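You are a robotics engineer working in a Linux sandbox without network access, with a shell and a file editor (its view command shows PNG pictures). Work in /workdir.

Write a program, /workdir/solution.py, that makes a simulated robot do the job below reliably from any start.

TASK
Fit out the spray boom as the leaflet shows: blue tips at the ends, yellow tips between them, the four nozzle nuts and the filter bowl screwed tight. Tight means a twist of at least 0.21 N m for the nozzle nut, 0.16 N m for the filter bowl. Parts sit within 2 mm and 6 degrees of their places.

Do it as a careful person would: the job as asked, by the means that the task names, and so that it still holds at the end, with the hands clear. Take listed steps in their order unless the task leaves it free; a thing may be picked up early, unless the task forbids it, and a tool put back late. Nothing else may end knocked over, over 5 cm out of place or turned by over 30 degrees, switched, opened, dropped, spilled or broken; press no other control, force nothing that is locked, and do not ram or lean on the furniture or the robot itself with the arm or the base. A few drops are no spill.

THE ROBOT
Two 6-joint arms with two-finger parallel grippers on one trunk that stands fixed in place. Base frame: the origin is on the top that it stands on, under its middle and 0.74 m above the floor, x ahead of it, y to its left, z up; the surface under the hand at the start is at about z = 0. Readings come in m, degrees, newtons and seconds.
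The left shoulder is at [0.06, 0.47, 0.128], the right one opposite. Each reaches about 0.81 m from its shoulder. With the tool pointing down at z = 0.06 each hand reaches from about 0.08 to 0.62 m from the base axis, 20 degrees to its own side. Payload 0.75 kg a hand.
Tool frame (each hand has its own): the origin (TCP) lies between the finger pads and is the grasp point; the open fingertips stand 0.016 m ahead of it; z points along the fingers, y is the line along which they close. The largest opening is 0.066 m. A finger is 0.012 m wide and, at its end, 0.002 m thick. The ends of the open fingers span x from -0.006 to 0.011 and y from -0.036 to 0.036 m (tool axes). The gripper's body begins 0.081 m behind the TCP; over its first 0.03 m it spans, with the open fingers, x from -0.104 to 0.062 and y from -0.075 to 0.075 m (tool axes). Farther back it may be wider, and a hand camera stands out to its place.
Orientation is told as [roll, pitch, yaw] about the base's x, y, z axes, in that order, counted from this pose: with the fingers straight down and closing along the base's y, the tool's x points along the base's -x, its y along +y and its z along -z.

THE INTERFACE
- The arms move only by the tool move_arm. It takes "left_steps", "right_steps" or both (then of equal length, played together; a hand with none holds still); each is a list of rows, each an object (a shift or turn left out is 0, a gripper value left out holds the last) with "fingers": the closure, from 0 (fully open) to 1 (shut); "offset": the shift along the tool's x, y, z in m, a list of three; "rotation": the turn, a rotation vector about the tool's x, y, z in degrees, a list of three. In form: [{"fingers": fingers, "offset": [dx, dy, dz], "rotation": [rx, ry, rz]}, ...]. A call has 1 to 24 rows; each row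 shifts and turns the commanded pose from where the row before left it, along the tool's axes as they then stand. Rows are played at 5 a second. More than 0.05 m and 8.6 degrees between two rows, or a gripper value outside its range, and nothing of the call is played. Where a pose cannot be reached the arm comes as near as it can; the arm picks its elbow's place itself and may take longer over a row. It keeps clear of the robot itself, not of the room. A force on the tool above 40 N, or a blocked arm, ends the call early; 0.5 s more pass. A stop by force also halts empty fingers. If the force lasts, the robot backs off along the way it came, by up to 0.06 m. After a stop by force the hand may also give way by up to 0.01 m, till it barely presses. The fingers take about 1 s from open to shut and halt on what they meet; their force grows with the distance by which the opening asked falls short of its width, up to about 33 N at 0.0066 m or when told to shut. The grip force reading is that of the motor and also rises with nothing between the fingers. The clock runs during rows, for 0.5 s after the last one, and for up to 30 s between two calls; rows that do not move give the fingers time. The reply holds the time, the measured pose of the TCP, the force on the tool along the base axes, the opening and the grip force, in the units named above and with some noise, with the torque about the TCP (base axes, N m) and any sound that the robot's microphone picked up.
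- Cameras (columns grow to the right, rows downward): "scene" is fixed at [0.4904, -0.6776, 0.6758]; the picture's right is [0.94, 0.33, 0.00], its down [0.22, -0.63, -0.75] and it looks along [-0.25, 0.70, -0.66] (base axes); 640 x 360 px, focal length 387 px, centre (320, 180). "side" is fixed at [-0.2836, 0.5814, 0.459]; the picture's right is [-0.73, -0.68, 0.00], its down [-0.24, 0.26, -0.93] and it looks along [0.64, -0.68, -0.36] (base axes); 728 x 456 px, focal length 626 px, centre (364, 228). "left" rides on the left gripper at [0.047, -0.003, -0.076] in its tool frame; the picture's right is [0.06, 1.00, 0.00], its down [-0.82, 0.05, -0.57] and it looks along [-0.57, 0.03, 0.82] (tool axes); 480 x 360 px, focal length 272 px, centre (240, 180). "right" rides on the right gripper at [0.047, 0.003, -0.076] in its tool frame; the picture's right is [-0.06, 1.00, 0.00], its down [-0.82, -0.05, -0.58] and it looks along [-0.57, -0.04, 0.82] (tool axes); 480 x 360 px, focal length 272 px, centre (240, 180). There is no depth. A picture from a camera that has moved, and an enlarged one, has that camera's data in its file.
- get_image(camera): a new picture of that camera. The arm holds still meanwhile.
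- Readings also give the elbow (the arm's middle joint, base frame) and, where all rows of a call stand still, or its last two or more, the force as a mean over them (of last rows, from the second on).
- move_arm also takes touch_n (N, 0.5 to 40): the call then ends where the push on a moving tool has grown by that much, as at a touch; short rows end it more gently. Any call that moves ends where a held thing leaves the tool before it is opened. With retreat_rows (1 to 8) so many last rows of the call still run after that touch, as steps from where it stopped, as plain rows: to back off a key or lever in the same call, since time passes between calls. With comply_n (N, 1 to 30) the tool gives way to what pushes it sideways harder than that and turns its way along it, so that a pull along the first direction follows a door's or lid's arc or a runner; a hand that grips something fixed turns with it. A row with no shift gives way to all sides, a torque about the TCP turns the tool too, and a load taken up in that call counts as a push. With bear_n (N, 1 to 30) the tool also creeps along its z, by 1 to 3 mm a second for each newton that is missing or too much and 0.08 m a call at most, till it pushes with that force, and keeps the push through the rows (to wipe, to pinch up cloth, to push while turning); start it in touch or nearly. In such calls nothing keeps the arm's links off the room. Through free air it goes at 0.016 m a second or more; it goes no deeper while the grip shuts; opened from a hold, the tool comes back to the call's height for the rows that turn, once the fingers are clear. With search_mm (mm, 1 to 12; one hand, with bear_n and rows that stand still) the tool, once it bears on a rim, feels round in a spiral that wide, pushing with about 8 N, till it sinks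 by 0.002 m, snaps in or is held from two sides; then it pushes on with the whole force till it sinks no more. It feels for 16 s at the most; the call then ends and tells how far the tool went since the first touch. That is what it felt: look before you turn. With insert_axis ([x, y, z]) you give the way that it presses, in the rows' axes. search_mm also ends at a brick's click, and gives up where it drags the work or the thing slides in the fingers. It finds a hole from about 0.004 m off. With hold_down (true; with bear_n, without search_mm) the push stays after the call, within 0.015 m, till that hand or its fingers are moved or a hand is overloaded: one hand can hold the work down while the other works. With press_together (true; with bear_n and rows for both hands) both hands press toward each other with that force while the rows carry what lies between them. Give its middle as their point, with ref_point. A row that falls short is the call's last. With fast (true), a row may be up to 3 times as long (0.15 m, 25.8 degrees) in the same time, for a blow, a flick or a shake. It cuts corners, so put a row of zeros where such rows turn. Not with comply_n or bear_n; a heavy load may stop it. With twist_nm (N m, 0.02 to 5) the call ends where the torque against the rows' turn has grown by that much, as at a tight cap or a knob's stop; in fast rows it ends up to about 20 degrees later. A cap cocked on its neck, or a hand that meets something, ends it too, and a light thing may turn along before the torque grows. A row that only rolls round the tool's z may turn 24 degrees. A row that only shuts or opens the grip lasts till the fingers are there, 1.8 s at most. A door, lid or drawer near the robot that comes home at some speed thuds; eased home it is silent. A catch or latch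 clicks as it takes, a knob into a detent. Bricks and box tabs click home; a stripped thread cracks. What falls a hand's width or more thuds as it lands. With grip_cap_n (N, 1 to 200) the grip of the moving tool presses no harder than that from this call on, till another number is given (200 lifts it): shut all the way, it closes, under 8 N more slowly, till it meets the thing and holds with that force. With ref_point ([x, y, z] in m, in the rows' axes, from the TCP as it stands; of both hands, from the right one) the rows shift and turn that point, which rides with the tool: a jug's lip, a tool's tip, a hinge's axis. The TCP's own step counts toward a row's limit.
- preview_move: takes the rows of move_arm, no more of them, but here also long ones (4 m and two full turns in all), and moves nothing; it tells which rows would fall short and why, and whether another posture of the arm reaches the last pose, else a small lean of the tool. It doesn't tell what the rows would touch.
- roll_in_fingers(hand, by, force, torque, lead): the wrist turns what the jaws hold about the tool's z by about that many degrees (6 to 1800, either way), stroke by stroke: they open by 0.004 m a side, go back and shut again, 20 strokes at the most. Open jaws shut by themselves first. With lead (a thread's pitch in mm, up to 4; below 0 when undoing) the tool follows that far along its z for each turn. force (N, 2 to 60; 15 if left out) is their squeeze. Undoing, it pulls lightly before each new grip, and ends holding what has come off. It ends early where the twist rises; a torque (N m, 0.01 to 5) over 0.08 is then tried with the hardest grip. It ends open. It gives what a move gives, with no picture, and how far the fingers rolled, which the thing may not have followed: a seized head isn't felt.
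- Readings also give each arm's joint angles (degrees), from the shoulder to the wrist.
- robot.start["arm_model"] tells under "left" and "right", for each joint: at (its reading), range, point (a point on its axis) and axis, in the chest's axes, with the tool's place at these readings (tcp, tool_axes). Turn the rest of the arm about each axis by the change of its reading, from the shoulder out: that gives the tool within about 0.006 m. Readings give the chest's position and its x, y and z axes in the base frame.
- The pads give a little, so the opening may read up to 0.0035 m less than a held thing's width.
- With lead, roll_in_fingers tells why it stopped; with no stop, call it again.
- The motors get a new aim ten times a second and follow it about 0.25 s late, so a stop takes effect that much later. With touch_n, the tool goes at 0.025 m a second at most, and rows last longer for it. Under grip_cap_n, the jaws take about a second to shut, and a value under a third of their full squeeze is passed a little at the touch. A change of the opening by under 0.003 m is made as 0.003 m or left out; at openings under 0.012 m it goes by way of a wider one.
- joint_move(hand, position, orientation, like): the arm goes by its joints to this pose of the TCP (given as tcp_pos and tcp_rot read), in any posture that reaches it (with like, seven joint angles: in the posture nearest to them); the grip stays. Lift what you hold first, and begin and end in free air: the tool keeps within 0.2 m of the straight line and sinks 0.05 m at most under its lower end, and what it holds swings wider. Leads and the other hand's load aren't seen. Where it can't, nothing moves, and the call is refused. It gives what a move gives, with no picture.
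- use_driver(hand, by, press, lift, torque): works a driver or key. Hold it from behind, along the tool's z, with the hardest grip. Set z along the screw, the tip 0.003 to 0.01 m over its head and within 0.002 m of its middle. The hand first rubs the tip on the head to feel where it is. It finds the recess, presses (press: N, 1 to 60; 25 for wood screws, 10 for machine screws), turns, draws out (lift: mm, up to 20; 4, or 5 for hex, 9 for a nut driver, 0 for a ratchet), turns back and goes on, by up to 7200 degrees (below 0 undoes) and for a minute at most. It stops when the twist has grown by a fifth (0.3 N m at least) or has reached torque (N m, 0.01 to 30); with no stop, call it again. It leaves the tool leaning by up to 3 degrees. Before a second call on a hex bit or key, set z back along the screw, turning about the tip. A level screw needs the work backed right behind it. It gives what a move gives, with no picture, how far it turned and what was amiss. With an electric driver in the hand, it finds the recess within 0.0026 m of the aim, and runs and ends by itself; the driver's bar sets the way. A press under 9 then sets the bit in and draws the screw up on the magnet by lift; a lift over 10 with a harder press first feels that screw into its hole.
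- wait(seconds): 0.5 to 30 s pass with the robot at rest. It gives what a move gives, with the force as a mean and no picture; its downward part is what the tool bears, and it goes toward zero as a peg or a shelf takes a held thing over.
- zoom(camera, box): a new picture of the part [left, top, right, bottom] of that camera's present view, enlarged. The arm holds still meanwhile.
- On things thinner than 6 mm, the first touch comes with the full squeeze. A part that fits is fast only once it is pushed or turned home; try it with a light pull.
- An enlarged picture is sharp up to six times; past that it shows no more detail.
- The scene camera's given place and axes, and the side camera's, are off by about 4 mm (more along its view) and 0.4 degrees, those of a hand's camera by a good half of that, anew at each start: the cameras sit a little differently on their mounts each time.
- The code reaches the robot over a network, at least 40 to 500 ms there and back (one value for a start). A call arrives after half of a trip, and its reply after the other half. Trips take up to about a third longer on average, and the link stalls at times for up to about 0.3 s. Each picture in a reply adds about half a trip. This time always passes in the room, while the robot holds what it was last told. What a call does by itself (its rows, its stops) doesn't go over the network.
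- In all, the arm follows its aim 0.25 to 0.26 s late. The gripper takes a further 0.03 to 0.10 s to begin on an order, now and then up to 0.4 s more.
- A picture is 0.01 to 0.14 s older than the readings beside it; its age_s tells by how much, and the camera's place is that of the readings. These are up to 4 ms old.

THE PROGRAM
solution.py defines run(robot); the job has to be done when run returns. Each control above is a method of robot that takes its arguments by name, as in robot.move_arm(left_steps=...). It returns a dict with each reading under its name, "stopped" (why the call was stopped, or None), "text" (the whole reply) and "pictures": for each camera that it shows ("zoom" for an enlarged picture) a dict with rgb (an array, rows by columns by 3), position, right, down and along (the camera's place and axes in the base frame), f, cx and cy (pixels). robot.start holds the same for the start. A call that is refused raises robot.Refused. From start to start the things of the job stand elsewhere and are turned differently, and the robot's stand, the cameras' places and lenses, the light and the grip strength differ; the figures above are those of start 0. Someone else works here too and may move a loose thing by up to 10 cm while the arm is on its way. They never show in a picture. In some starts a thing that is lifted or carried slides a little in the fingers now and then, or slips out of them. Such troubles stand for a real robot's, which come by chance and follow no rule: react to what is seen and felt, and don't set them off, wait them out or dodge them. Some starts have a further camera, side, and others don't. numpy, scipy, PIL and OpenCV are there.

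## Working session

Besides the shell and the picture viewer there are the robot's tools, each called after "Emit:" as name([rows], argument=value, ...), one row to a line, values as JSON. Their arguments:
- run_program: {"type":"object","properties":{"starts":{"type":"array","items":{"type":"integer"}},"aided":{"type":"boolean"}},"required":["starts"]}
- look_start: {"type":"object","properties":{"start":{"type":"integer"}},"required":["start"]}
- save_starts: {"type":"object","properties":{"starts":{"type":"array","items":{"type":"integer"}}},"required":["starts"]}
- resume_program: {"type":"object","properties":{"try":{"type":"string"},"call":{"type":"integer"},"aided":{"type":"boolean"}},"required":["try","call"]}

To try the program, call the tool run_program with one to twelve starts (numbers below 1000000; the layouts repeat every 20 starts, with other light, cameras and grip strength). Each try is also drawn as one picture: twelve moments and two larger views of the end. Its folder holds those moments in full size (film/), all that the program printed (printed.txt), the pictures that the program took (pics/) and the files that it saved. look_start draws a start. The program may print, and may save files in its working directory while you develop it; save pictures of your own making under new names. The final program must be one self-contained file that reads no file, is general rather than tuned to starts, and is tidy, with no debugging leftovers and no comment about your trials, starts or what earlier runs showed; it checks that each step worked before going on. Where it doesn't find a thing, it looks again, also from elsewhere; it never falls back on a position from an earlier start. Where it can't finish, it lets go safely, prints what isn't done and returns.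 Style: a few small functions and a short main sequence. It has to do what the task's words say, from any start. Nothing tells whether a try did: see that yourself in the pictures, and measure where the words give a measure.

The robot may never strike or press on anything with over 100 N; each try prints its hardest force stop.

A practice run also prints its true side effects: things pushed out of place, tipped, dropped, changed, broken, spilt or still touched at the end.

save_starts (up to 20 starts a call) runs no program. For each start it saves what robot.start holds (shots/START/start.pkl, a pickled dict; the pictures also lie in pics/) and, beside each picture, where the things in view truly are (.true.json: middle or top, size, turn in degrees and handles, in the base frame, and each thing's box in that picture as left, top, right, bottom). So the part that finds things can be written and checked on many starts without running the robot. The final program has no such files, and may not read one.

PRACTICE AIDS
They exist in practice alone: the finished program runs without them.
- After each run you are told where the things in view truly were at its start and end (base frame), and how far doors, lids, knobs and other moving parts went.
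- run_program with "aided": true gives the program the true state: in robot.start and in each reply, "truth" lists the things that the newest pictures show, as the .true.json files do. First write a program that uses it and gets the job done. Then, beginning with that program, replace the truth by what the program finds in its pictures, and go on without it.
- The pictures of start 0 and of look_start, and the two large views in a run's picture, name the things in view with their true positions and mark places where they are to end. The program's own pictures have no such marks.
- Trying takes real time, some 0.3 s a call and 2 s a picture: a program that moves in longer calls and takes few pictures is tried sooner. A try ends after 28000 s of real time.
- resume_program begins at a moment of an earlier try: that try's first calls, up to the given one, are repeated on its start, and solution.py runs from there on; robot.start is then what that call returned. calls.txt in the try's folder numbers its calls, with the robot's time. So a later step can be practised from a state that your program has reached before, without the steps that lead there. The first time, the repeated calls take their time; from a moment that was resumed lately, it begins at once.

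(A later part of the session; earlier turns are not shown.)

View /workdir/v/a.png

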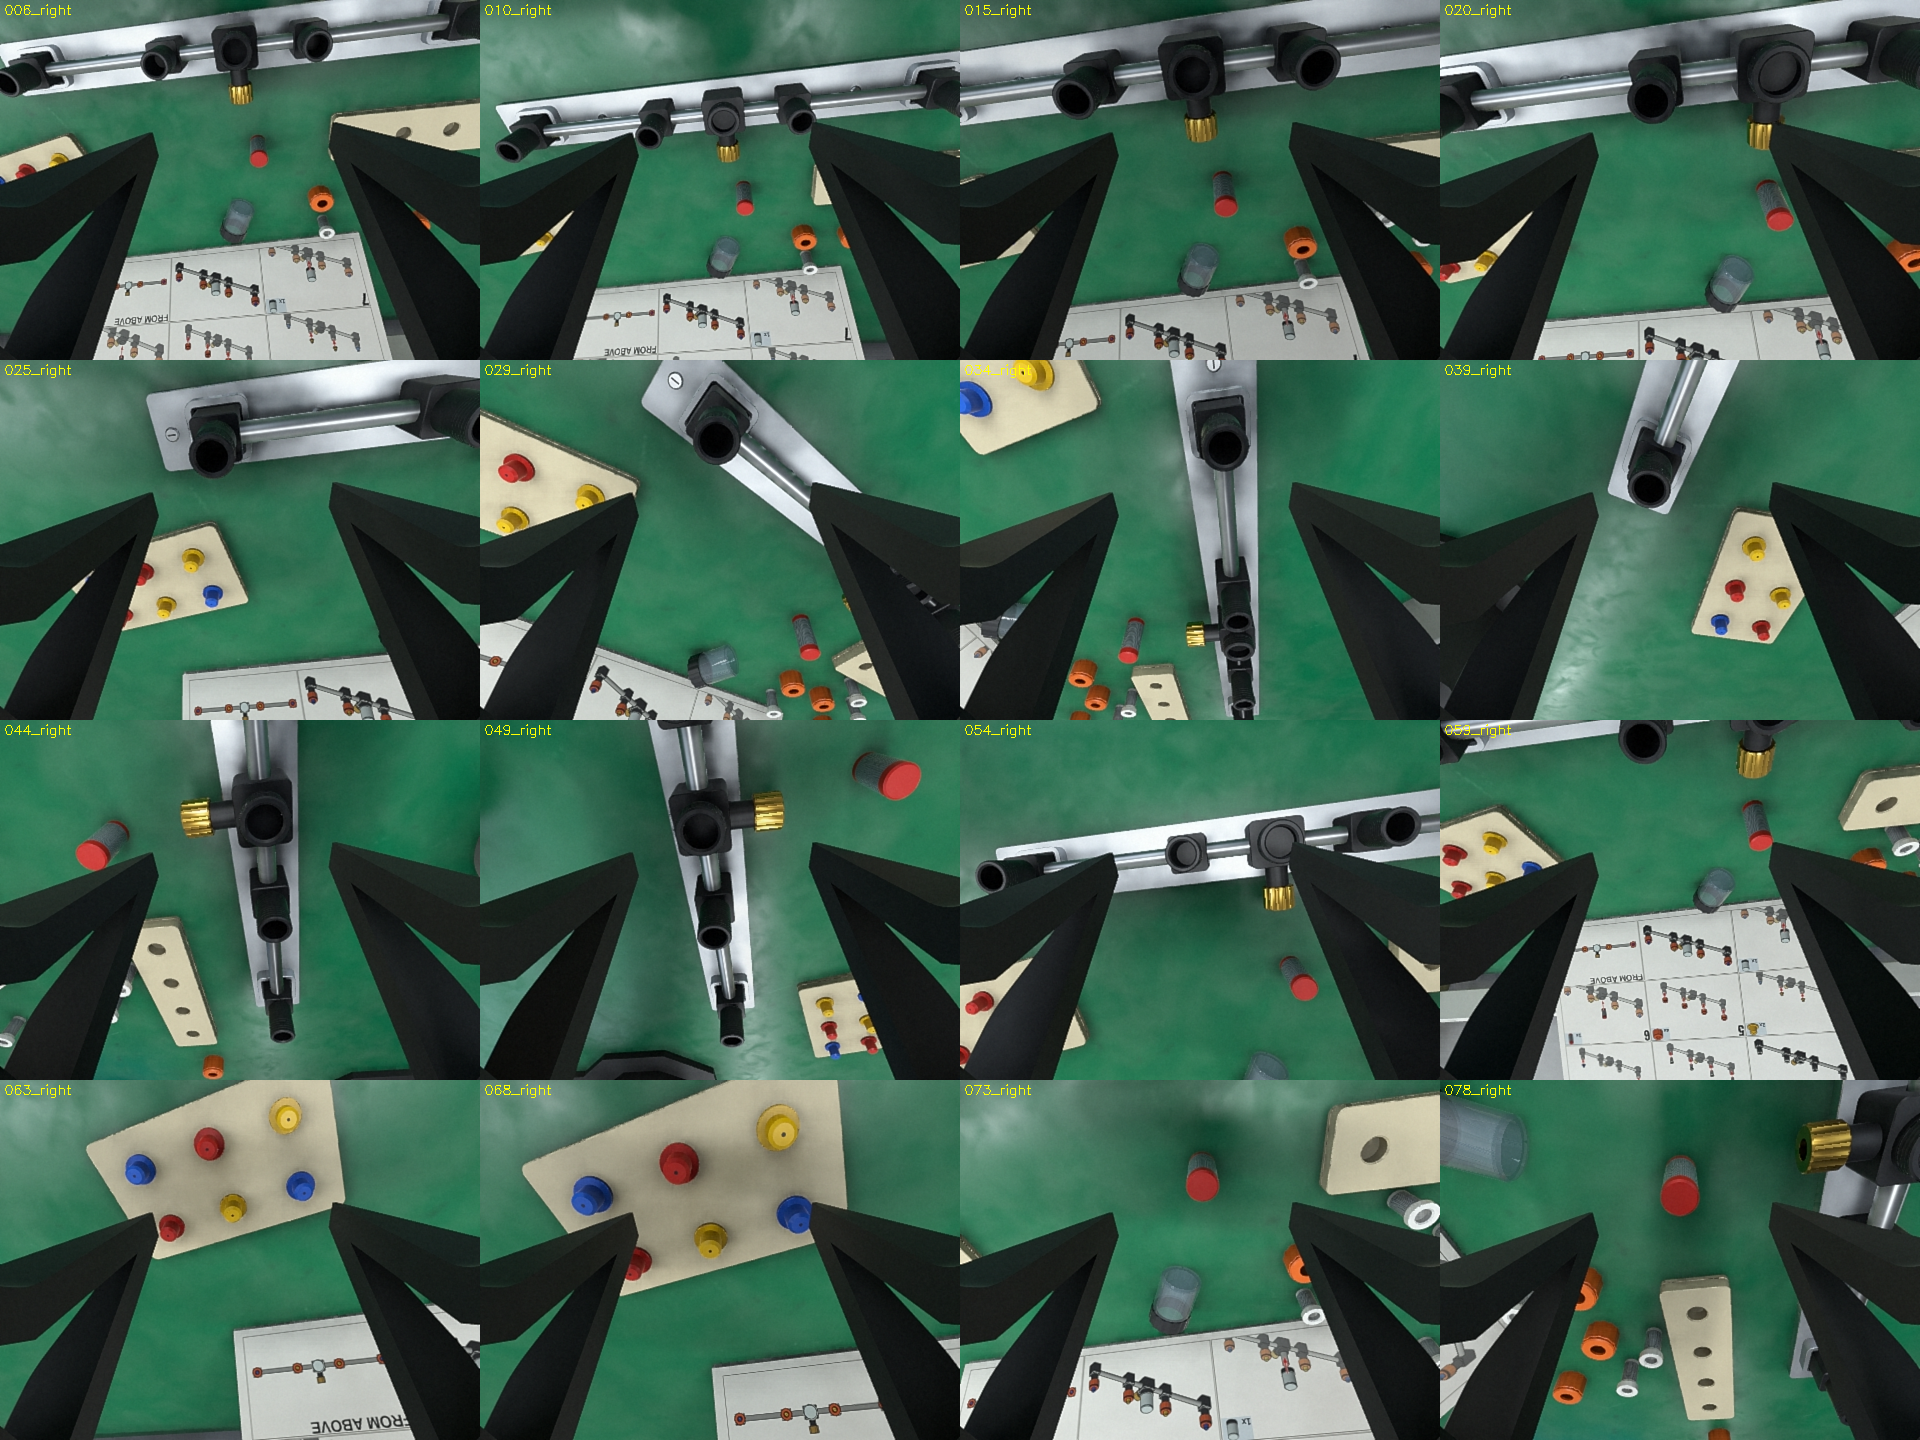

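View /workdir/v/b.png

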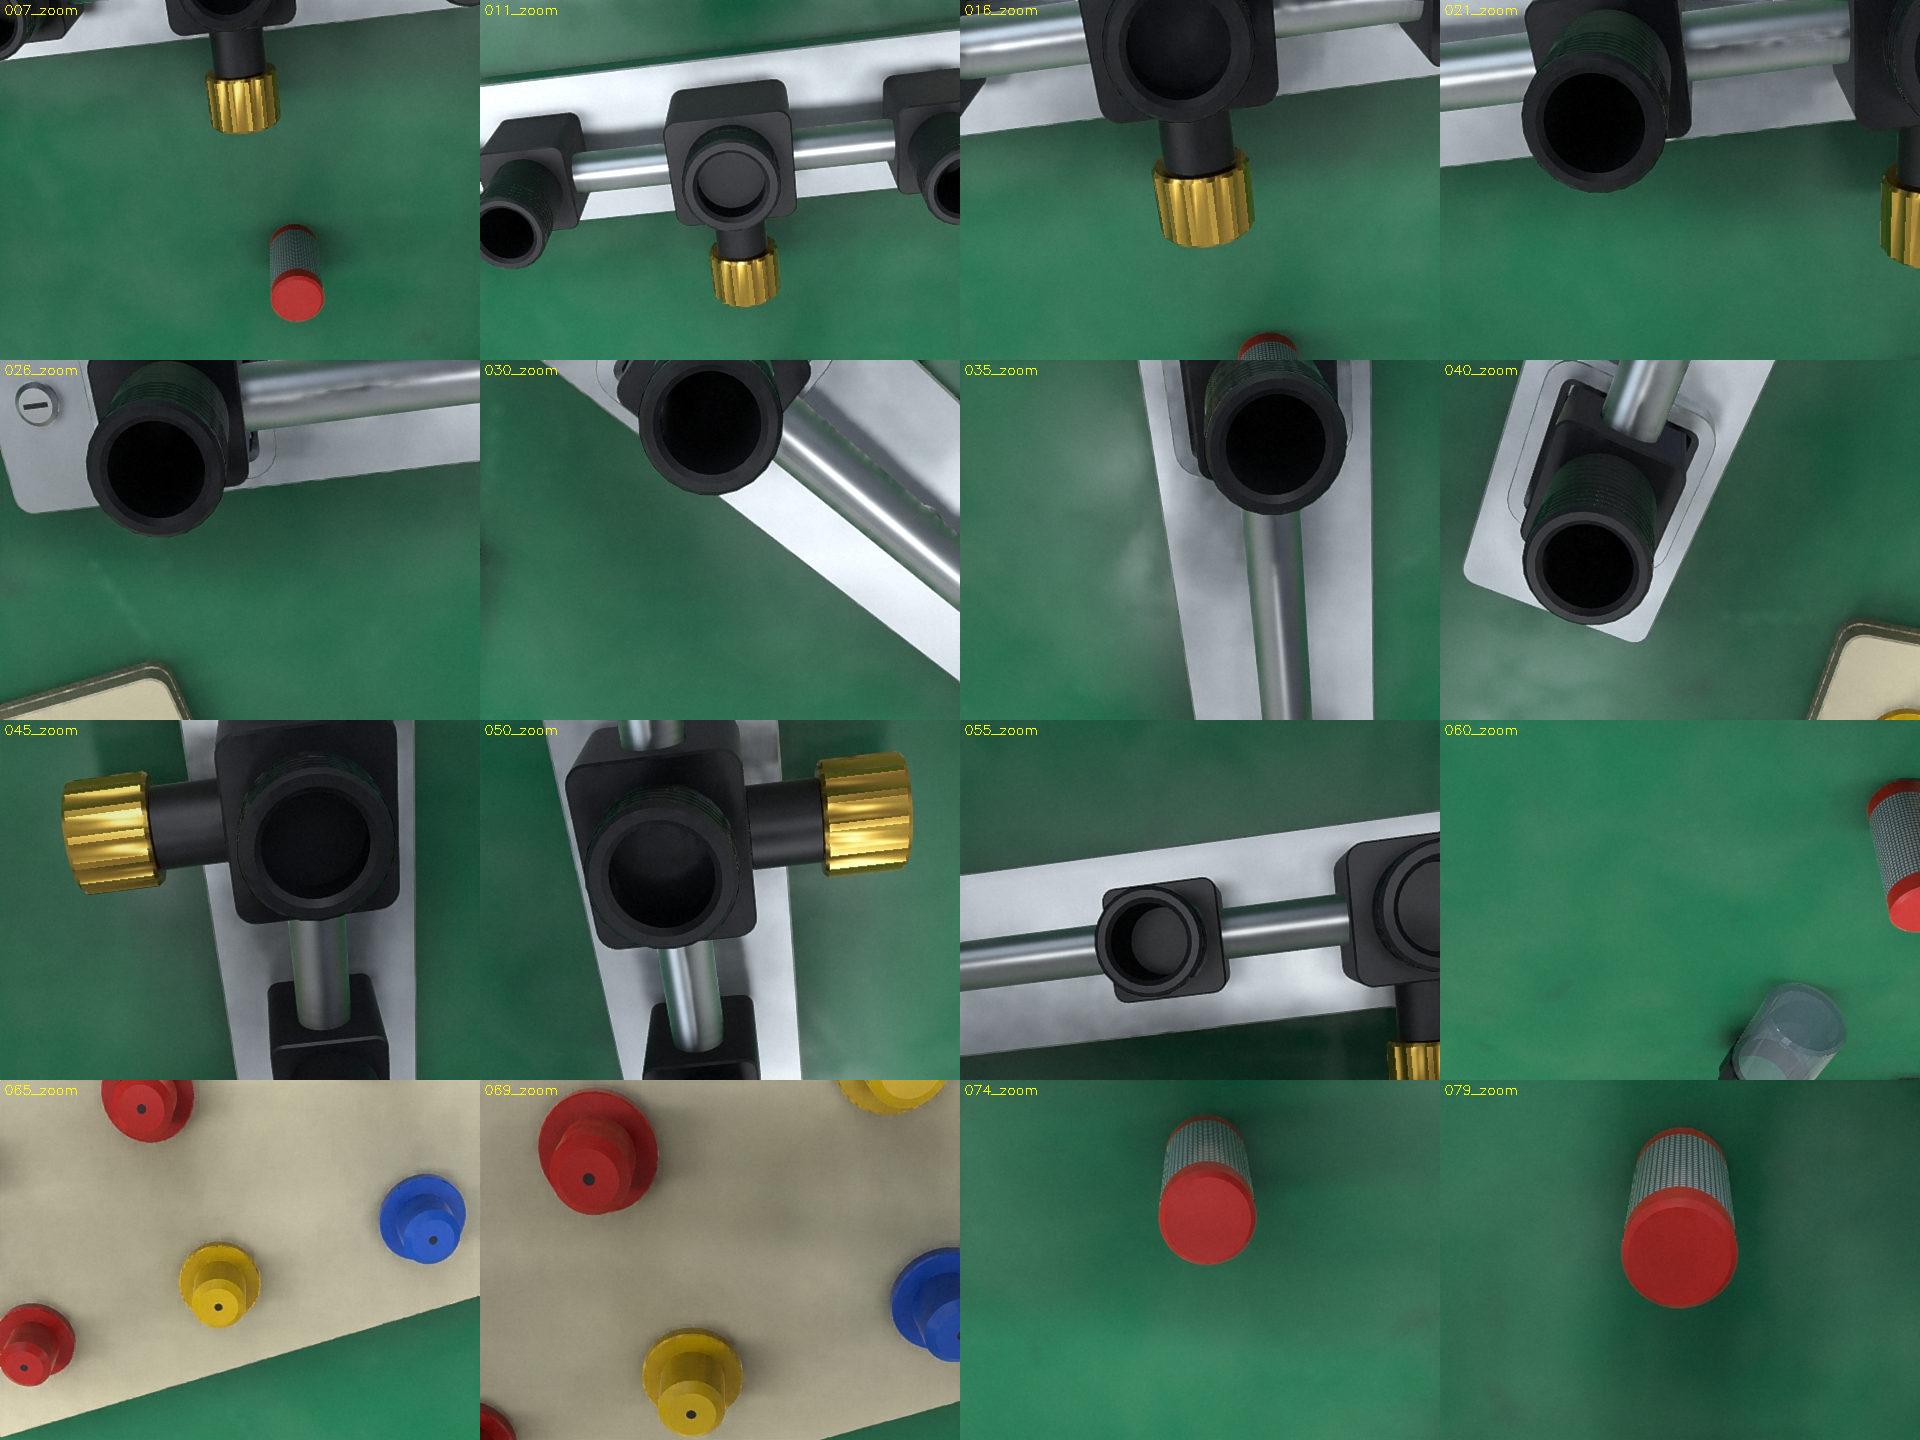

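```bash
cd /workdir; cat > dev.py <<'E'
import numpy as np, cv2, pickle, json, glob
from scipy.spatial.transform import Rotation as Rot
R0=np.diag([-1.,1,-1])
def camT(p):
    T=np.eye(4); R=np.c_[p['right'],p['down'],p['along']]; u,_,v=np.linalg.svd(R); T[:3,:3]=u@v; T[:3,3]=p['position']; return T
def proj(p,T,X):
    c=(np.atleast_2d(X)-T[:3,3])@T[:3,:3]
    return c[:,:2]/c[:,2:]*p['f']+[p['cx'],p['cy']]
def toolT(r,h):
    T=np.eye(4); T[:3,:3]=Rot.from_euler('xyz',r[h+'_tcp_rot'],degrees=True).as_matrix()@R0; T[:3,3]=r[h+'_tcp_pos']; return T
def expm(v):
    T=np.eye(4); T[:3,:3]=Rot.from_rotvec(v[3:]).as_matrix(); T[:3,3]=v[:3]; return T
def circ(c,r,n=48):
    a=np.linspace(0,2*np.pi,n+1); return np.c_[c[0]+r*np.cos(a),c[1]+r*np.sin(a),np.full(n+1,c[2])]
def draw(im,uv,col,s=1):
    if np.abs(uv).max()<1e4: cv2.polylines(im,[np.round((uv*s-0.5)*16).astype(np.int32)],False,col,1,cv2.LINE_AA,4)
E
python3 -c "
from dev import *
L=pickle.load(open('runs/005_start0/log.pkl','rb'))
print(L[0]['truth'][:3])
for e in L[:54:2]:
    T=toolT(e['read'],e['hand']); C=camT(e['pic']); M=np.linalg.inv(T)@C
    print(e['hand'],M[:3,3].round(4),Rot.from_matrix(M[:3,:3]).as_rotvec(degrees=True).round(2),e['pic']['f'])
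ims=[]
for k in (0,2,4,12,16,24):
    e=L[k]; p=e['pic']; T=camT(p); im=cv2.resize(p['rgb'][:,:,::-1],None,fx=1.5,fy=1.5)
    for y in(-.18,-.05,.05,.18): draw(im,proj(p,T,circ([.207,-.05+y,.068],.01)),(0,255,255),1.5)
    for t in e['truth']:
        if 'centre' in t: draw(im,proj(p,T,circ(t['centre'][:2]+[t['foot_top_z'][1]],.008)),(255,0,255),1.5)
    ims.append(im)
cv2.imwrite('v/a.png',np.vstack([np.hstack(ims[i:i+2]) for i in(0,2,4)]))
"
```

```text
[{'name': 'tip strainer', 'centre': [0.521, 0.175, 0.015], 'size': [0.019, 0.019, 0.03], 'yaw': 32.0, 'tilt': 0, 'foot_top_z': [0.0, 0.03]}, {'name': 'blue spray tip', 'centre': [0.323, -0.364, 0.016], 'size': [0.019, 0.019, 0.019], 'yaw': -79.0, 'tilt': 0, 'foot_top_z': [0.006, 0.025]}, {'name': 'tip strainer', 'centre': [0.351, 0.1, 0.015], 'size': [0.019, 0.019, 0.03], 'yaw': -24.0, 'tilt': 0, 'foot_top_z': [0.0, 0.03]}]
right [ 0.0476  0.0023 -0.0748] [-26.89 -28.49  90.14] 271.7
right [ 0.0472  0.0025 -0.0744] [-26.86 -28.38  90.15] 271.7
right [ 0.0475  0.0025 -0.0744] [-26.85 -28.43  90.19] 271.7
right [ 0.0475  0.0025 -0.0747] [-26.91 -28.45  90.12] 271.7
right [ 0.0473  0.0026 -0.0748] [-26.82 -28.48  90.13] 271.7
right [ 0.0476  0.003  -0.0747] [-26.86 -28.43  90.16] 271.7
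right [ 0.0473  0.0032 -0.0746] [-26.89 -28.5   90.15] 271.7
right [ 0.0469  0.0023 -0.0745] [-26.88 -28.51  90.11] 271.7
right [ 0.0476  0.0029 -0.0747] [-26.92 -28.52  90.14] 271.7
right [ 0.0466  0.0025 -0.0748] [-26.82 -28.54  90.07] 271.7
right [ 0.0471  0.0023 -0.0746] [-26.87 -28.53  90.17] 271.7
right [ 0.0477  0.0025 -0.0747] [-26.94 -28.4   90.15] 271.7
right [ 0.0473  0.0025 -0.0745] [-26.86 -28.49  90.17] 271.7
right [ 0.0474  0.0025 -0.0747] [-26.82 -28.51  90.15] 271.7
right [ 0.0472  0.0026 -0.0748] [-26.8  -28.45  90.16] 271.7
right [ 0.0477  0.0035 -0.0743] [-26.9  -28.47  90.17] 271.7
right [ 0.0473  0.0031 -0.0748] [-26.92 -28.56  90.17] 271.7
right [ 0.0474  0.0024 -0.0746] [-26.88 -28.51  90.1 ] 271.7
left [ 0.0466 -0.0023 -0.076 ] [-28.02 -26.38  83.56] 271.7
left [ 0.0466 -0.0025 -0.0759] [-28.09 -26.35  83.56] 271.7
left [ 0.0468 -0.0024 -0.0757] [-28.08 -26.42  83.5 ] 271.7
left [ 0.0473 -0.0025 -0.0762] [-28.05 -26.36  83.53] 271.7
left [ 0.0466 -0.0029 -0.0761] [-28.12 -26.36  83.61] 271.7
left [ 0.0466 -0.0022 -0.0757] [-28.09 -26.42  83.56] 271.7
left [ 0.0466 -0.0023 -0.0758] [-28.09 -26.4   83.55] 271.7
left [ 0.0471 -0.0021 -0.0758] [-28.01 -26.43  83.58] 271.7
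left [ 0.0469 -0.0025 -0.0763] [-28.02 -26.37  83.55] 271.7
```

View /workdir/v/a.png

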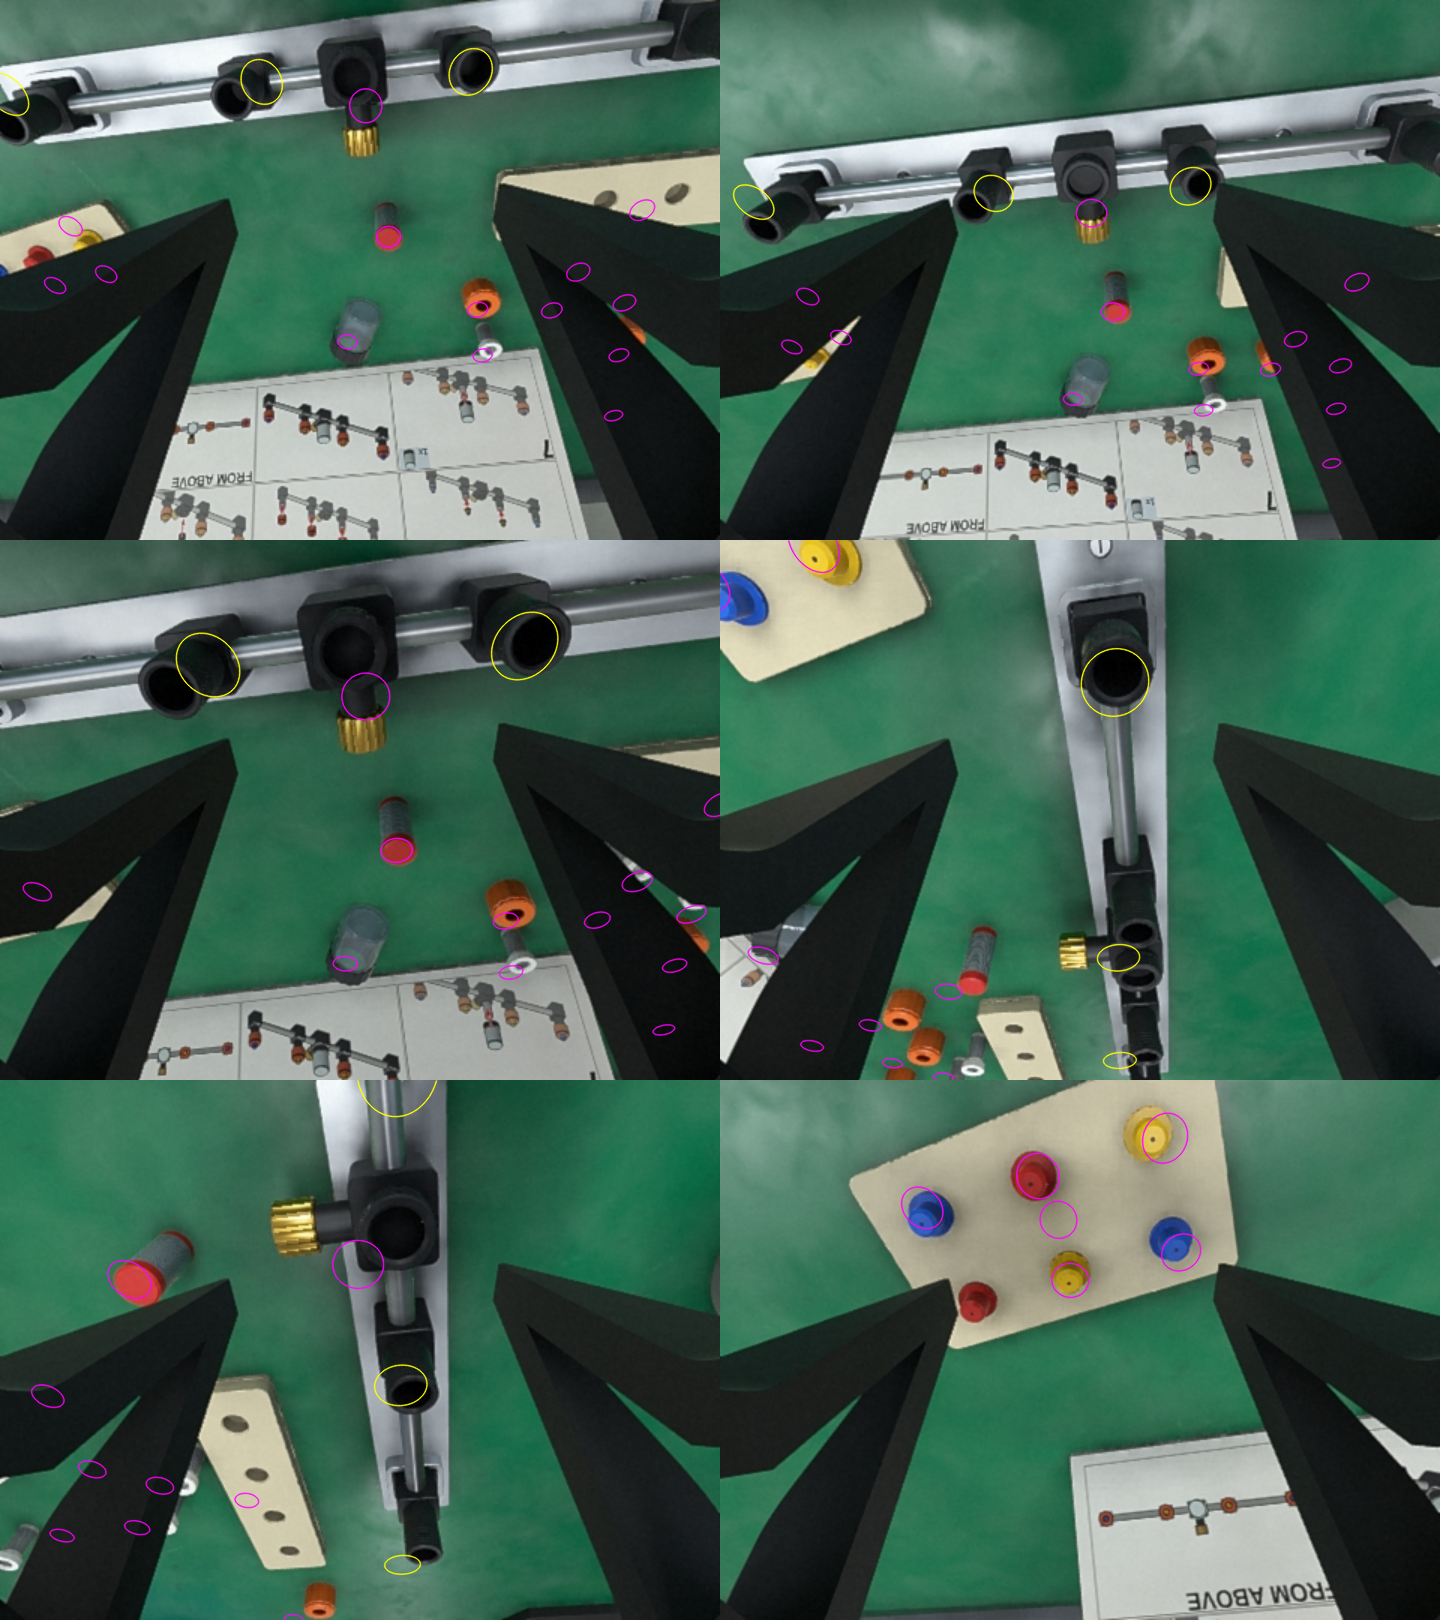

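```bash
cd /workdir; cat > solution.py <<'E'
import numpy as np, cv2, time, pickle
LOG=[]
def run(robot):
    robot.joint_move(hand='left',position=[0.35,0.42,0.25],orientation=[0,0,0])
    robot.joint_move(hand='right',position=[0.35,-0.45,0.25],orientation=[0,0,0])
    T={}
    for t in robot.start['truth']: T.setdefault(t['name'],[]).append(t)
    b=np.array(T['spray boom'][0]['centre'])-[0.013,0,0]
    pts={n:np.array(T[n][0]['centre']) for n in ['tip strainer','blue spray tip','line filter','nozzle nut','filter bowl']}
    for i,y in enumerate((-.18,-.06,0,.06,.18)): pts['boom%d'%i]=b+[0,y,-0.005]
    for c in('scene','side'):
        p=robot.start['pictures'][c]
        LOG.append(dict(name=c,cam=c,pic=robot.get_image(camera=c)['pictures'][c],truth=robot.start['truth']))
        for n,X in pts.items():
            d=X-p['position']; u=p['cx']+p['f']*(d@p['right'])/(d@p['along']); v=p['cy']+p['f']*(d@p['down'])/(d@p['along'])
            h,w=p['rgb'].shape[:2]
            try: q=robot.zoom(camera=c,box=[u-w/12,v-h/12,u+w/12,v+h/12])
            except robot.Refused as e: print(e); continue
            LOG.append(dict(name=n,cam=c,X=X,pic=q['pictures']['zoom']))
    pickle.dump(LOG,open('log.pkl','wb'))
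E
```

```text
(no output)
```

Emit:
run_program(starts=[15,3], aided=true)

```text
start 15: the program ran to its end; ended at 7 s after 24 calls; force stops 0; side effects: none; picture: runs/006_start15/film.png
truly, at the start (base frame, m): tip strainer middle [0.41, -0.062, 0.015], turned 149.0 degrees; blue spray tip middle [0.371, -0.392, 0.016], turned -90.0 degrees; tip strainer middle [0.473, -0.17, 0.015], turned 22.0 degrees; yellow spray tip middle [0.37, -0.296, 0.016], turned -89.0 degrees; tip strainer middle [0.572, 0.134, 0.015], turned 81.0 degrees; yellow spray tip middle [0.415, -0.344, 0.016], turned -87.0 degrees; tip strainer middle [0.206, 0.149, 0.015], turned 51.0 degrees; blue spray tip middle [0.414, -0.296, 0.016], turned -92.0 degrees; line filter middle [0.337, -0.091, 0.021], turned -56.0 degrees; nozzle nut middle [0.336, 0.326, 0.01], turned 167.0 degrees; nozzle nut middle [0.492, 0.125, 0.01], turned 51.0 degrees; nozzle nut middle [0.437, 0.069, 0.01], turned -91.0 degrees; nozzle nut middle [0.461, -0.065, 0.01], turned -63.0 degrees; filter bowl middle [0.379, -0.181, 0.018], turned 19.0 degrees; spray boom middle [0.27, -0.1, 0.039], turned -90.0 degrees; strainer board middle [0.36, 0.09, 0.007], turned -90.0 degrees
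truly, at the end (base frame, m): tip strainer middle [0.41, -0.062, 0.015], turned 149.0 degrees; blue spray tip middle [0.371, -0.392, 0.016], turned -90.0 degrees; tip strainer middle [0.473, -0.17, 0.015], turned 22.0 degrees; yellow spray tip middle [0.37, -0.296, 0.016], turned -89.0 degrees; tip strainer middle [0.572, 0.134, 0.015], turned 81.0 degrees; yellow spray tip middle [0.415, -0.344, 0.016], turned -87.0 degrees; tip strainer middle [0.206, 0.149, 0.015], turned 51.0 degrees; blue spray tip middle [0.414, -0.296, 0.016], turned -92.0 degrees; line filter middle [0.337, -0.091, 0.021], turned -56.0 degrees; nozzle nut middle [0.336, 0.326, 0.01], turned 167.0 degrees; nozzle nut middle [0.492, 0.125, 0.01], turned 51.0 degrees; nozzle nut middle [0.437, 0.069, 0.01], turned -91.0 degrees; nozzle nut middle [0.461, -0.065, 0.01], turned -63.0 degrees; filter bowl middle [0.379, -0.181, 0.018], turned 19.0 degrees; red spray tip middle [0.415, -0.392, 0.016], turned -89.0 degrees; red spray tip middle [0.371, -0.344, 0.016], turned -89.0 degrees

start 3: the program ran to its end; ended at 6 s after 24 calls; force stops 0; side effects: none; picture: runs/006_start3/film.png
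truly, at the start (base frame, m): tip strainer middle [0.386, -0.001, 0.015], turned 147.0 degrees; blue spray tip middle [0.263, -0.311, 0.016], turned -103.0 degrees; tip strainer middle [0.274, -0.013, 0.015], turned -164.0 degrees; yellow spray tip middle [0.283, -0.218, 0.016], turned -102.0 degrees; tip strainer middle [0.375, -0.062, 0.015], turned -115.0 degrees; yellow spray tip middle [0.316, -0.274, 0.016], turned -100.0 degrees; tip strainer middle [0.159, 0.328, 0.015], turned 148.0 degrees; blue spray tip middle [0.326, -0.227, 0.016], turned -105.0 degrees; line filter middle [0.227, 0.007, 0.021], turned -103.0 degrees; nozzle nut middle [0.385, 0.259, 0.01], turned -37.0 degrees; nozzle nut middle [0.341, 0.173, 0.01], turned -75.0 degrees; nozzle nut middle [0.385, 0.11, 0.01], turned -86.0 degrees; nozzle nut middle [0.329, 0.006, 0.01], turned -79.0 degrees; filter bowl middle [0.317, -0.07, 0.018], turned -98.0 degrees; leaflet middle [0.526, -0.039, 0.133], turned -90.0 degrees; spray boom middle [0.17, -0.05, 0.039], turned -90.0 degrees
truly, at the end (base frame, m): tip strainer middle [0.386, -0.001, 0.015], turned 147.0 degrees; blue spray tip middle [0.263, -0.311, 0.016], turned -103.0 degrees; tip strainer middle [0.274, -0.013, 0.015], turned -164.0 degrees; yellow spray tip middle [0.283, -0.218, 0.016], turned -102.0 degrees; tip strainer middle [0.375, -0.062, 0.015], turned -115.0 degrees; yellow spray tip middle [0.316, -0.274, 0.016], turned -100.0 degrees; tip strainer middle [0.159, 0.328, 0.015], turned 148.0 degrees; blue spray tip middle [0.326, -0.227, 0.016], turned -105.0 degrees; line filter middle [0.227, 0.007, 0.021], turned -103.0 degrees; nozzle nut middle [0.385, 0.259, 0.01], turned -37.0 degrees; nozzle nut middle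 [0.341, 0.173, 0.01], turned -75.0 degrees; nozzle nut middle [0.385, 0.11, 0.01], turned -86.0 degrees; nozzle nut middle [0.329, 0.006, 0.01], turned -79.0 degrees; filter bowl middle [0.317, -0.07, 0.018], turned -98.0 degrees; screw tin middle [0.463, 0.464, 0.032], turned -87.0 degrees; red spray tip middle [0.306, -0.321, 0.016], turned -102.0 degrees
```

```bash
cd /workdir; ls runs; python3 -c "
from dev import *
ims=[]
for d in sorted(glob.glob('runs/00[67]*')):
    L=pickle.load(open(d+'/log.pkl','rb'))
    for k,e in enumerate(L):
        if 'X' not in e: continue
        im=e['pic']['rgb'][:,:,::-1]; h,w=im.shape[:2]
        im=im[h//2-170:h//2+170,w//2-150:w//2+150].copy()
        cv2.putText(im,f'{d[5:]} {k} {e[\"name\"]}',(4,14),0,.45,(0,255,255),1); ims.append(im)
while len(ims)%7: ims.append(ims[0]*0)
cv2.imwrite('v/a.png',np.vstack([np.hstack(ims[i:i+7]) for i in range(0,len(ims),7)]))
"
```

```text
002_start9
003_start3
004_start0
005_start0
006_start15
006_start3
```

View /workdir/v/a.png

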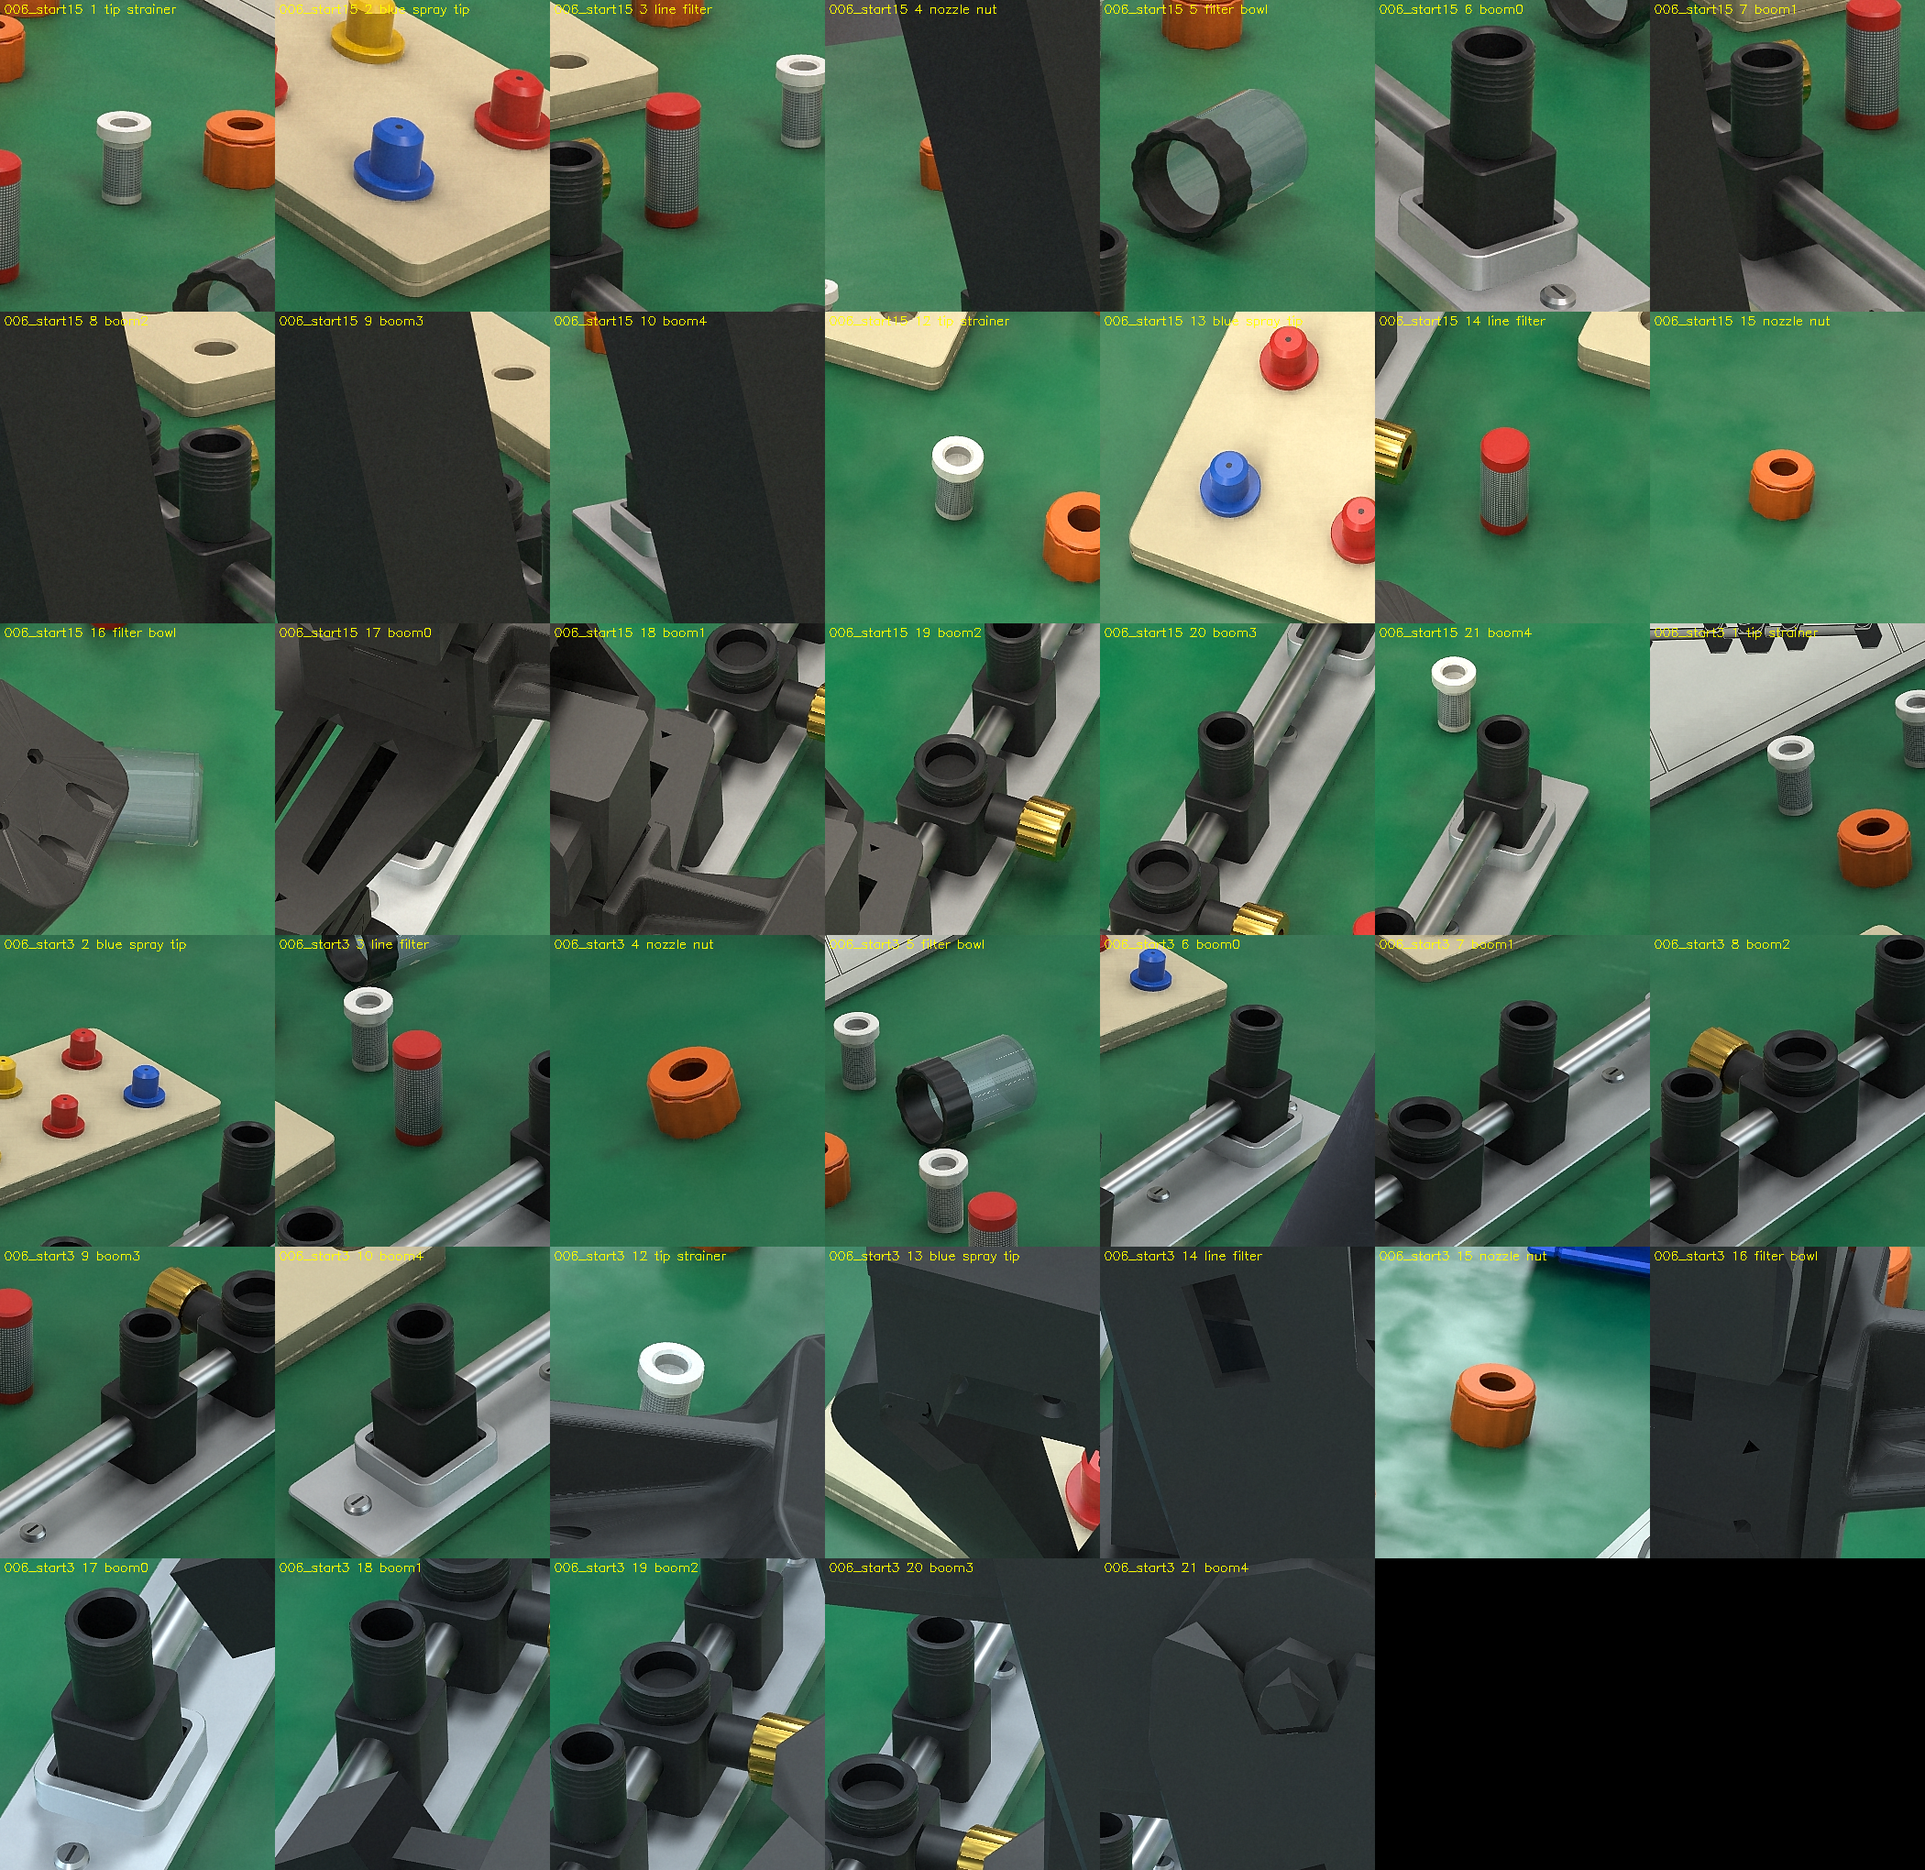

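```bash
cd /workdir; python3 -c "
import json,glob
S=set()
for f in glob.glob('shots/*/pics/*.true.json'):
    for t in json.load(open(f))['things']: S.add((t['name'],tuple(t['size']),tuple(t['foot_top_z']),tuple(k for k in t if k not in('name','centre','size','yaw','tilt','foot_top_z','box'))))
for s in sorted(S): print(s)
"
cat > rect.py <<'E'
from dev import *
def rect(p,X,W=22,z0=-8,z1=52,s=12,T=None):
    T=camT(p) if T is None else T
    d=X-T[:3,3]; e=np.array([d[1],-d[0],0]); e/=np.linalg.norm(e)
    a,z=np.meshgrid(np.arange(-W*s,W*s)/s,np.arange(z1*s,z0*s,-1)/s)
    P=np.array([X[0],X[1],0])+a[...,None]*e/1000+z[...,None]*np.array([0,0,1e-3])
    uv=proj(p,T,P.reshape(-1,3)).reshape(*a.shape,2).astype(np.float32)-.5
    im=cv2.remap(p['rgb'][:,:,::-1],uv[...,0],uv[...,1],cv2.INTER_CUBIC)
    im=(255*(im/255.)**.6).astype(np.uint8); o=im.copy()
    for k in range(-W//5*5,W+1,5): cv2.line(o,((k+W)*s,0),((k+W)*s,9999),(0,255,255),1); cv2.putText(im,str(k),((k+W)*s+2,12),0,.4,(0,0,0),1)
    for k in range(z0//5*5,z1+1,5): cv2.line(o,(0,(z1-k)*s),(9999,(z1-k)*s),(0,255,255),1); cv2.putText(im,str(k),(2,(z1-k)*s-2),0,.4,(0,0,0),1)
    return cv2.addWeighted(im,.65,o,.35,0)
if __name__=='__main__':
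    L=pickle.load(open('runs/006_start15/log.pkl','rb')); M=pickle.load(open('runs/006_start3/log.pkl','rb'))
    a=[rect(e['pic'],e['X'],W=20) for e in (L[1],L[2],L[3],M[4])]
    b=[rect(e['pic'],e['X'],W=20,z0=12,z1=72) for e in (L[6],M[17],M[19],M[8])]
    cv2.imwrite('v/a.png',np.vstack([np.hstack(a),np.hstack(b)]))
E
python3 rect.py
```

```text
('blue spray tip', (0.019, 0.019, 0.019), (0.006, 0.025), ())
('filter bowl', (0.036, 0.036, 0.049), (-0.001, 0.036), ())
('filter bowl', (0.036, 0.036, 0.049), (0.0, 0.049), ())
('leaflet', (0.42, 0.193, 0.265), (0.0, 0.265), ())
('line filter', (0.018, 0.018, 0.042), (0.0, 0.042), ())
('nozzle nut', (0.029, 0.029, 0.02), (0.0, 0.02), ())
('red spray tip', (0.019, 0.019, 0.019), (0.006, 0.025), ())
('screw tin', (0.06, 0.06, 0.049), (0.007, 0.056), ())
('spray boom', (0.386, 0.062, 0.058), (0.01, 0.068), ())
('strainer board', (0.196, 0.052, 0.014), (0.0, 0.014), ())
('tip strainer', (0.019, 0.019, 0.03), (0.0, 0.03), ())
('tip strainer', (0.019, 0.019, 0.03), (0.004, 0.034), ())
('yellow spray tip', (0.019, 0.019, 0.019), (0.006, 0.025), ())
```

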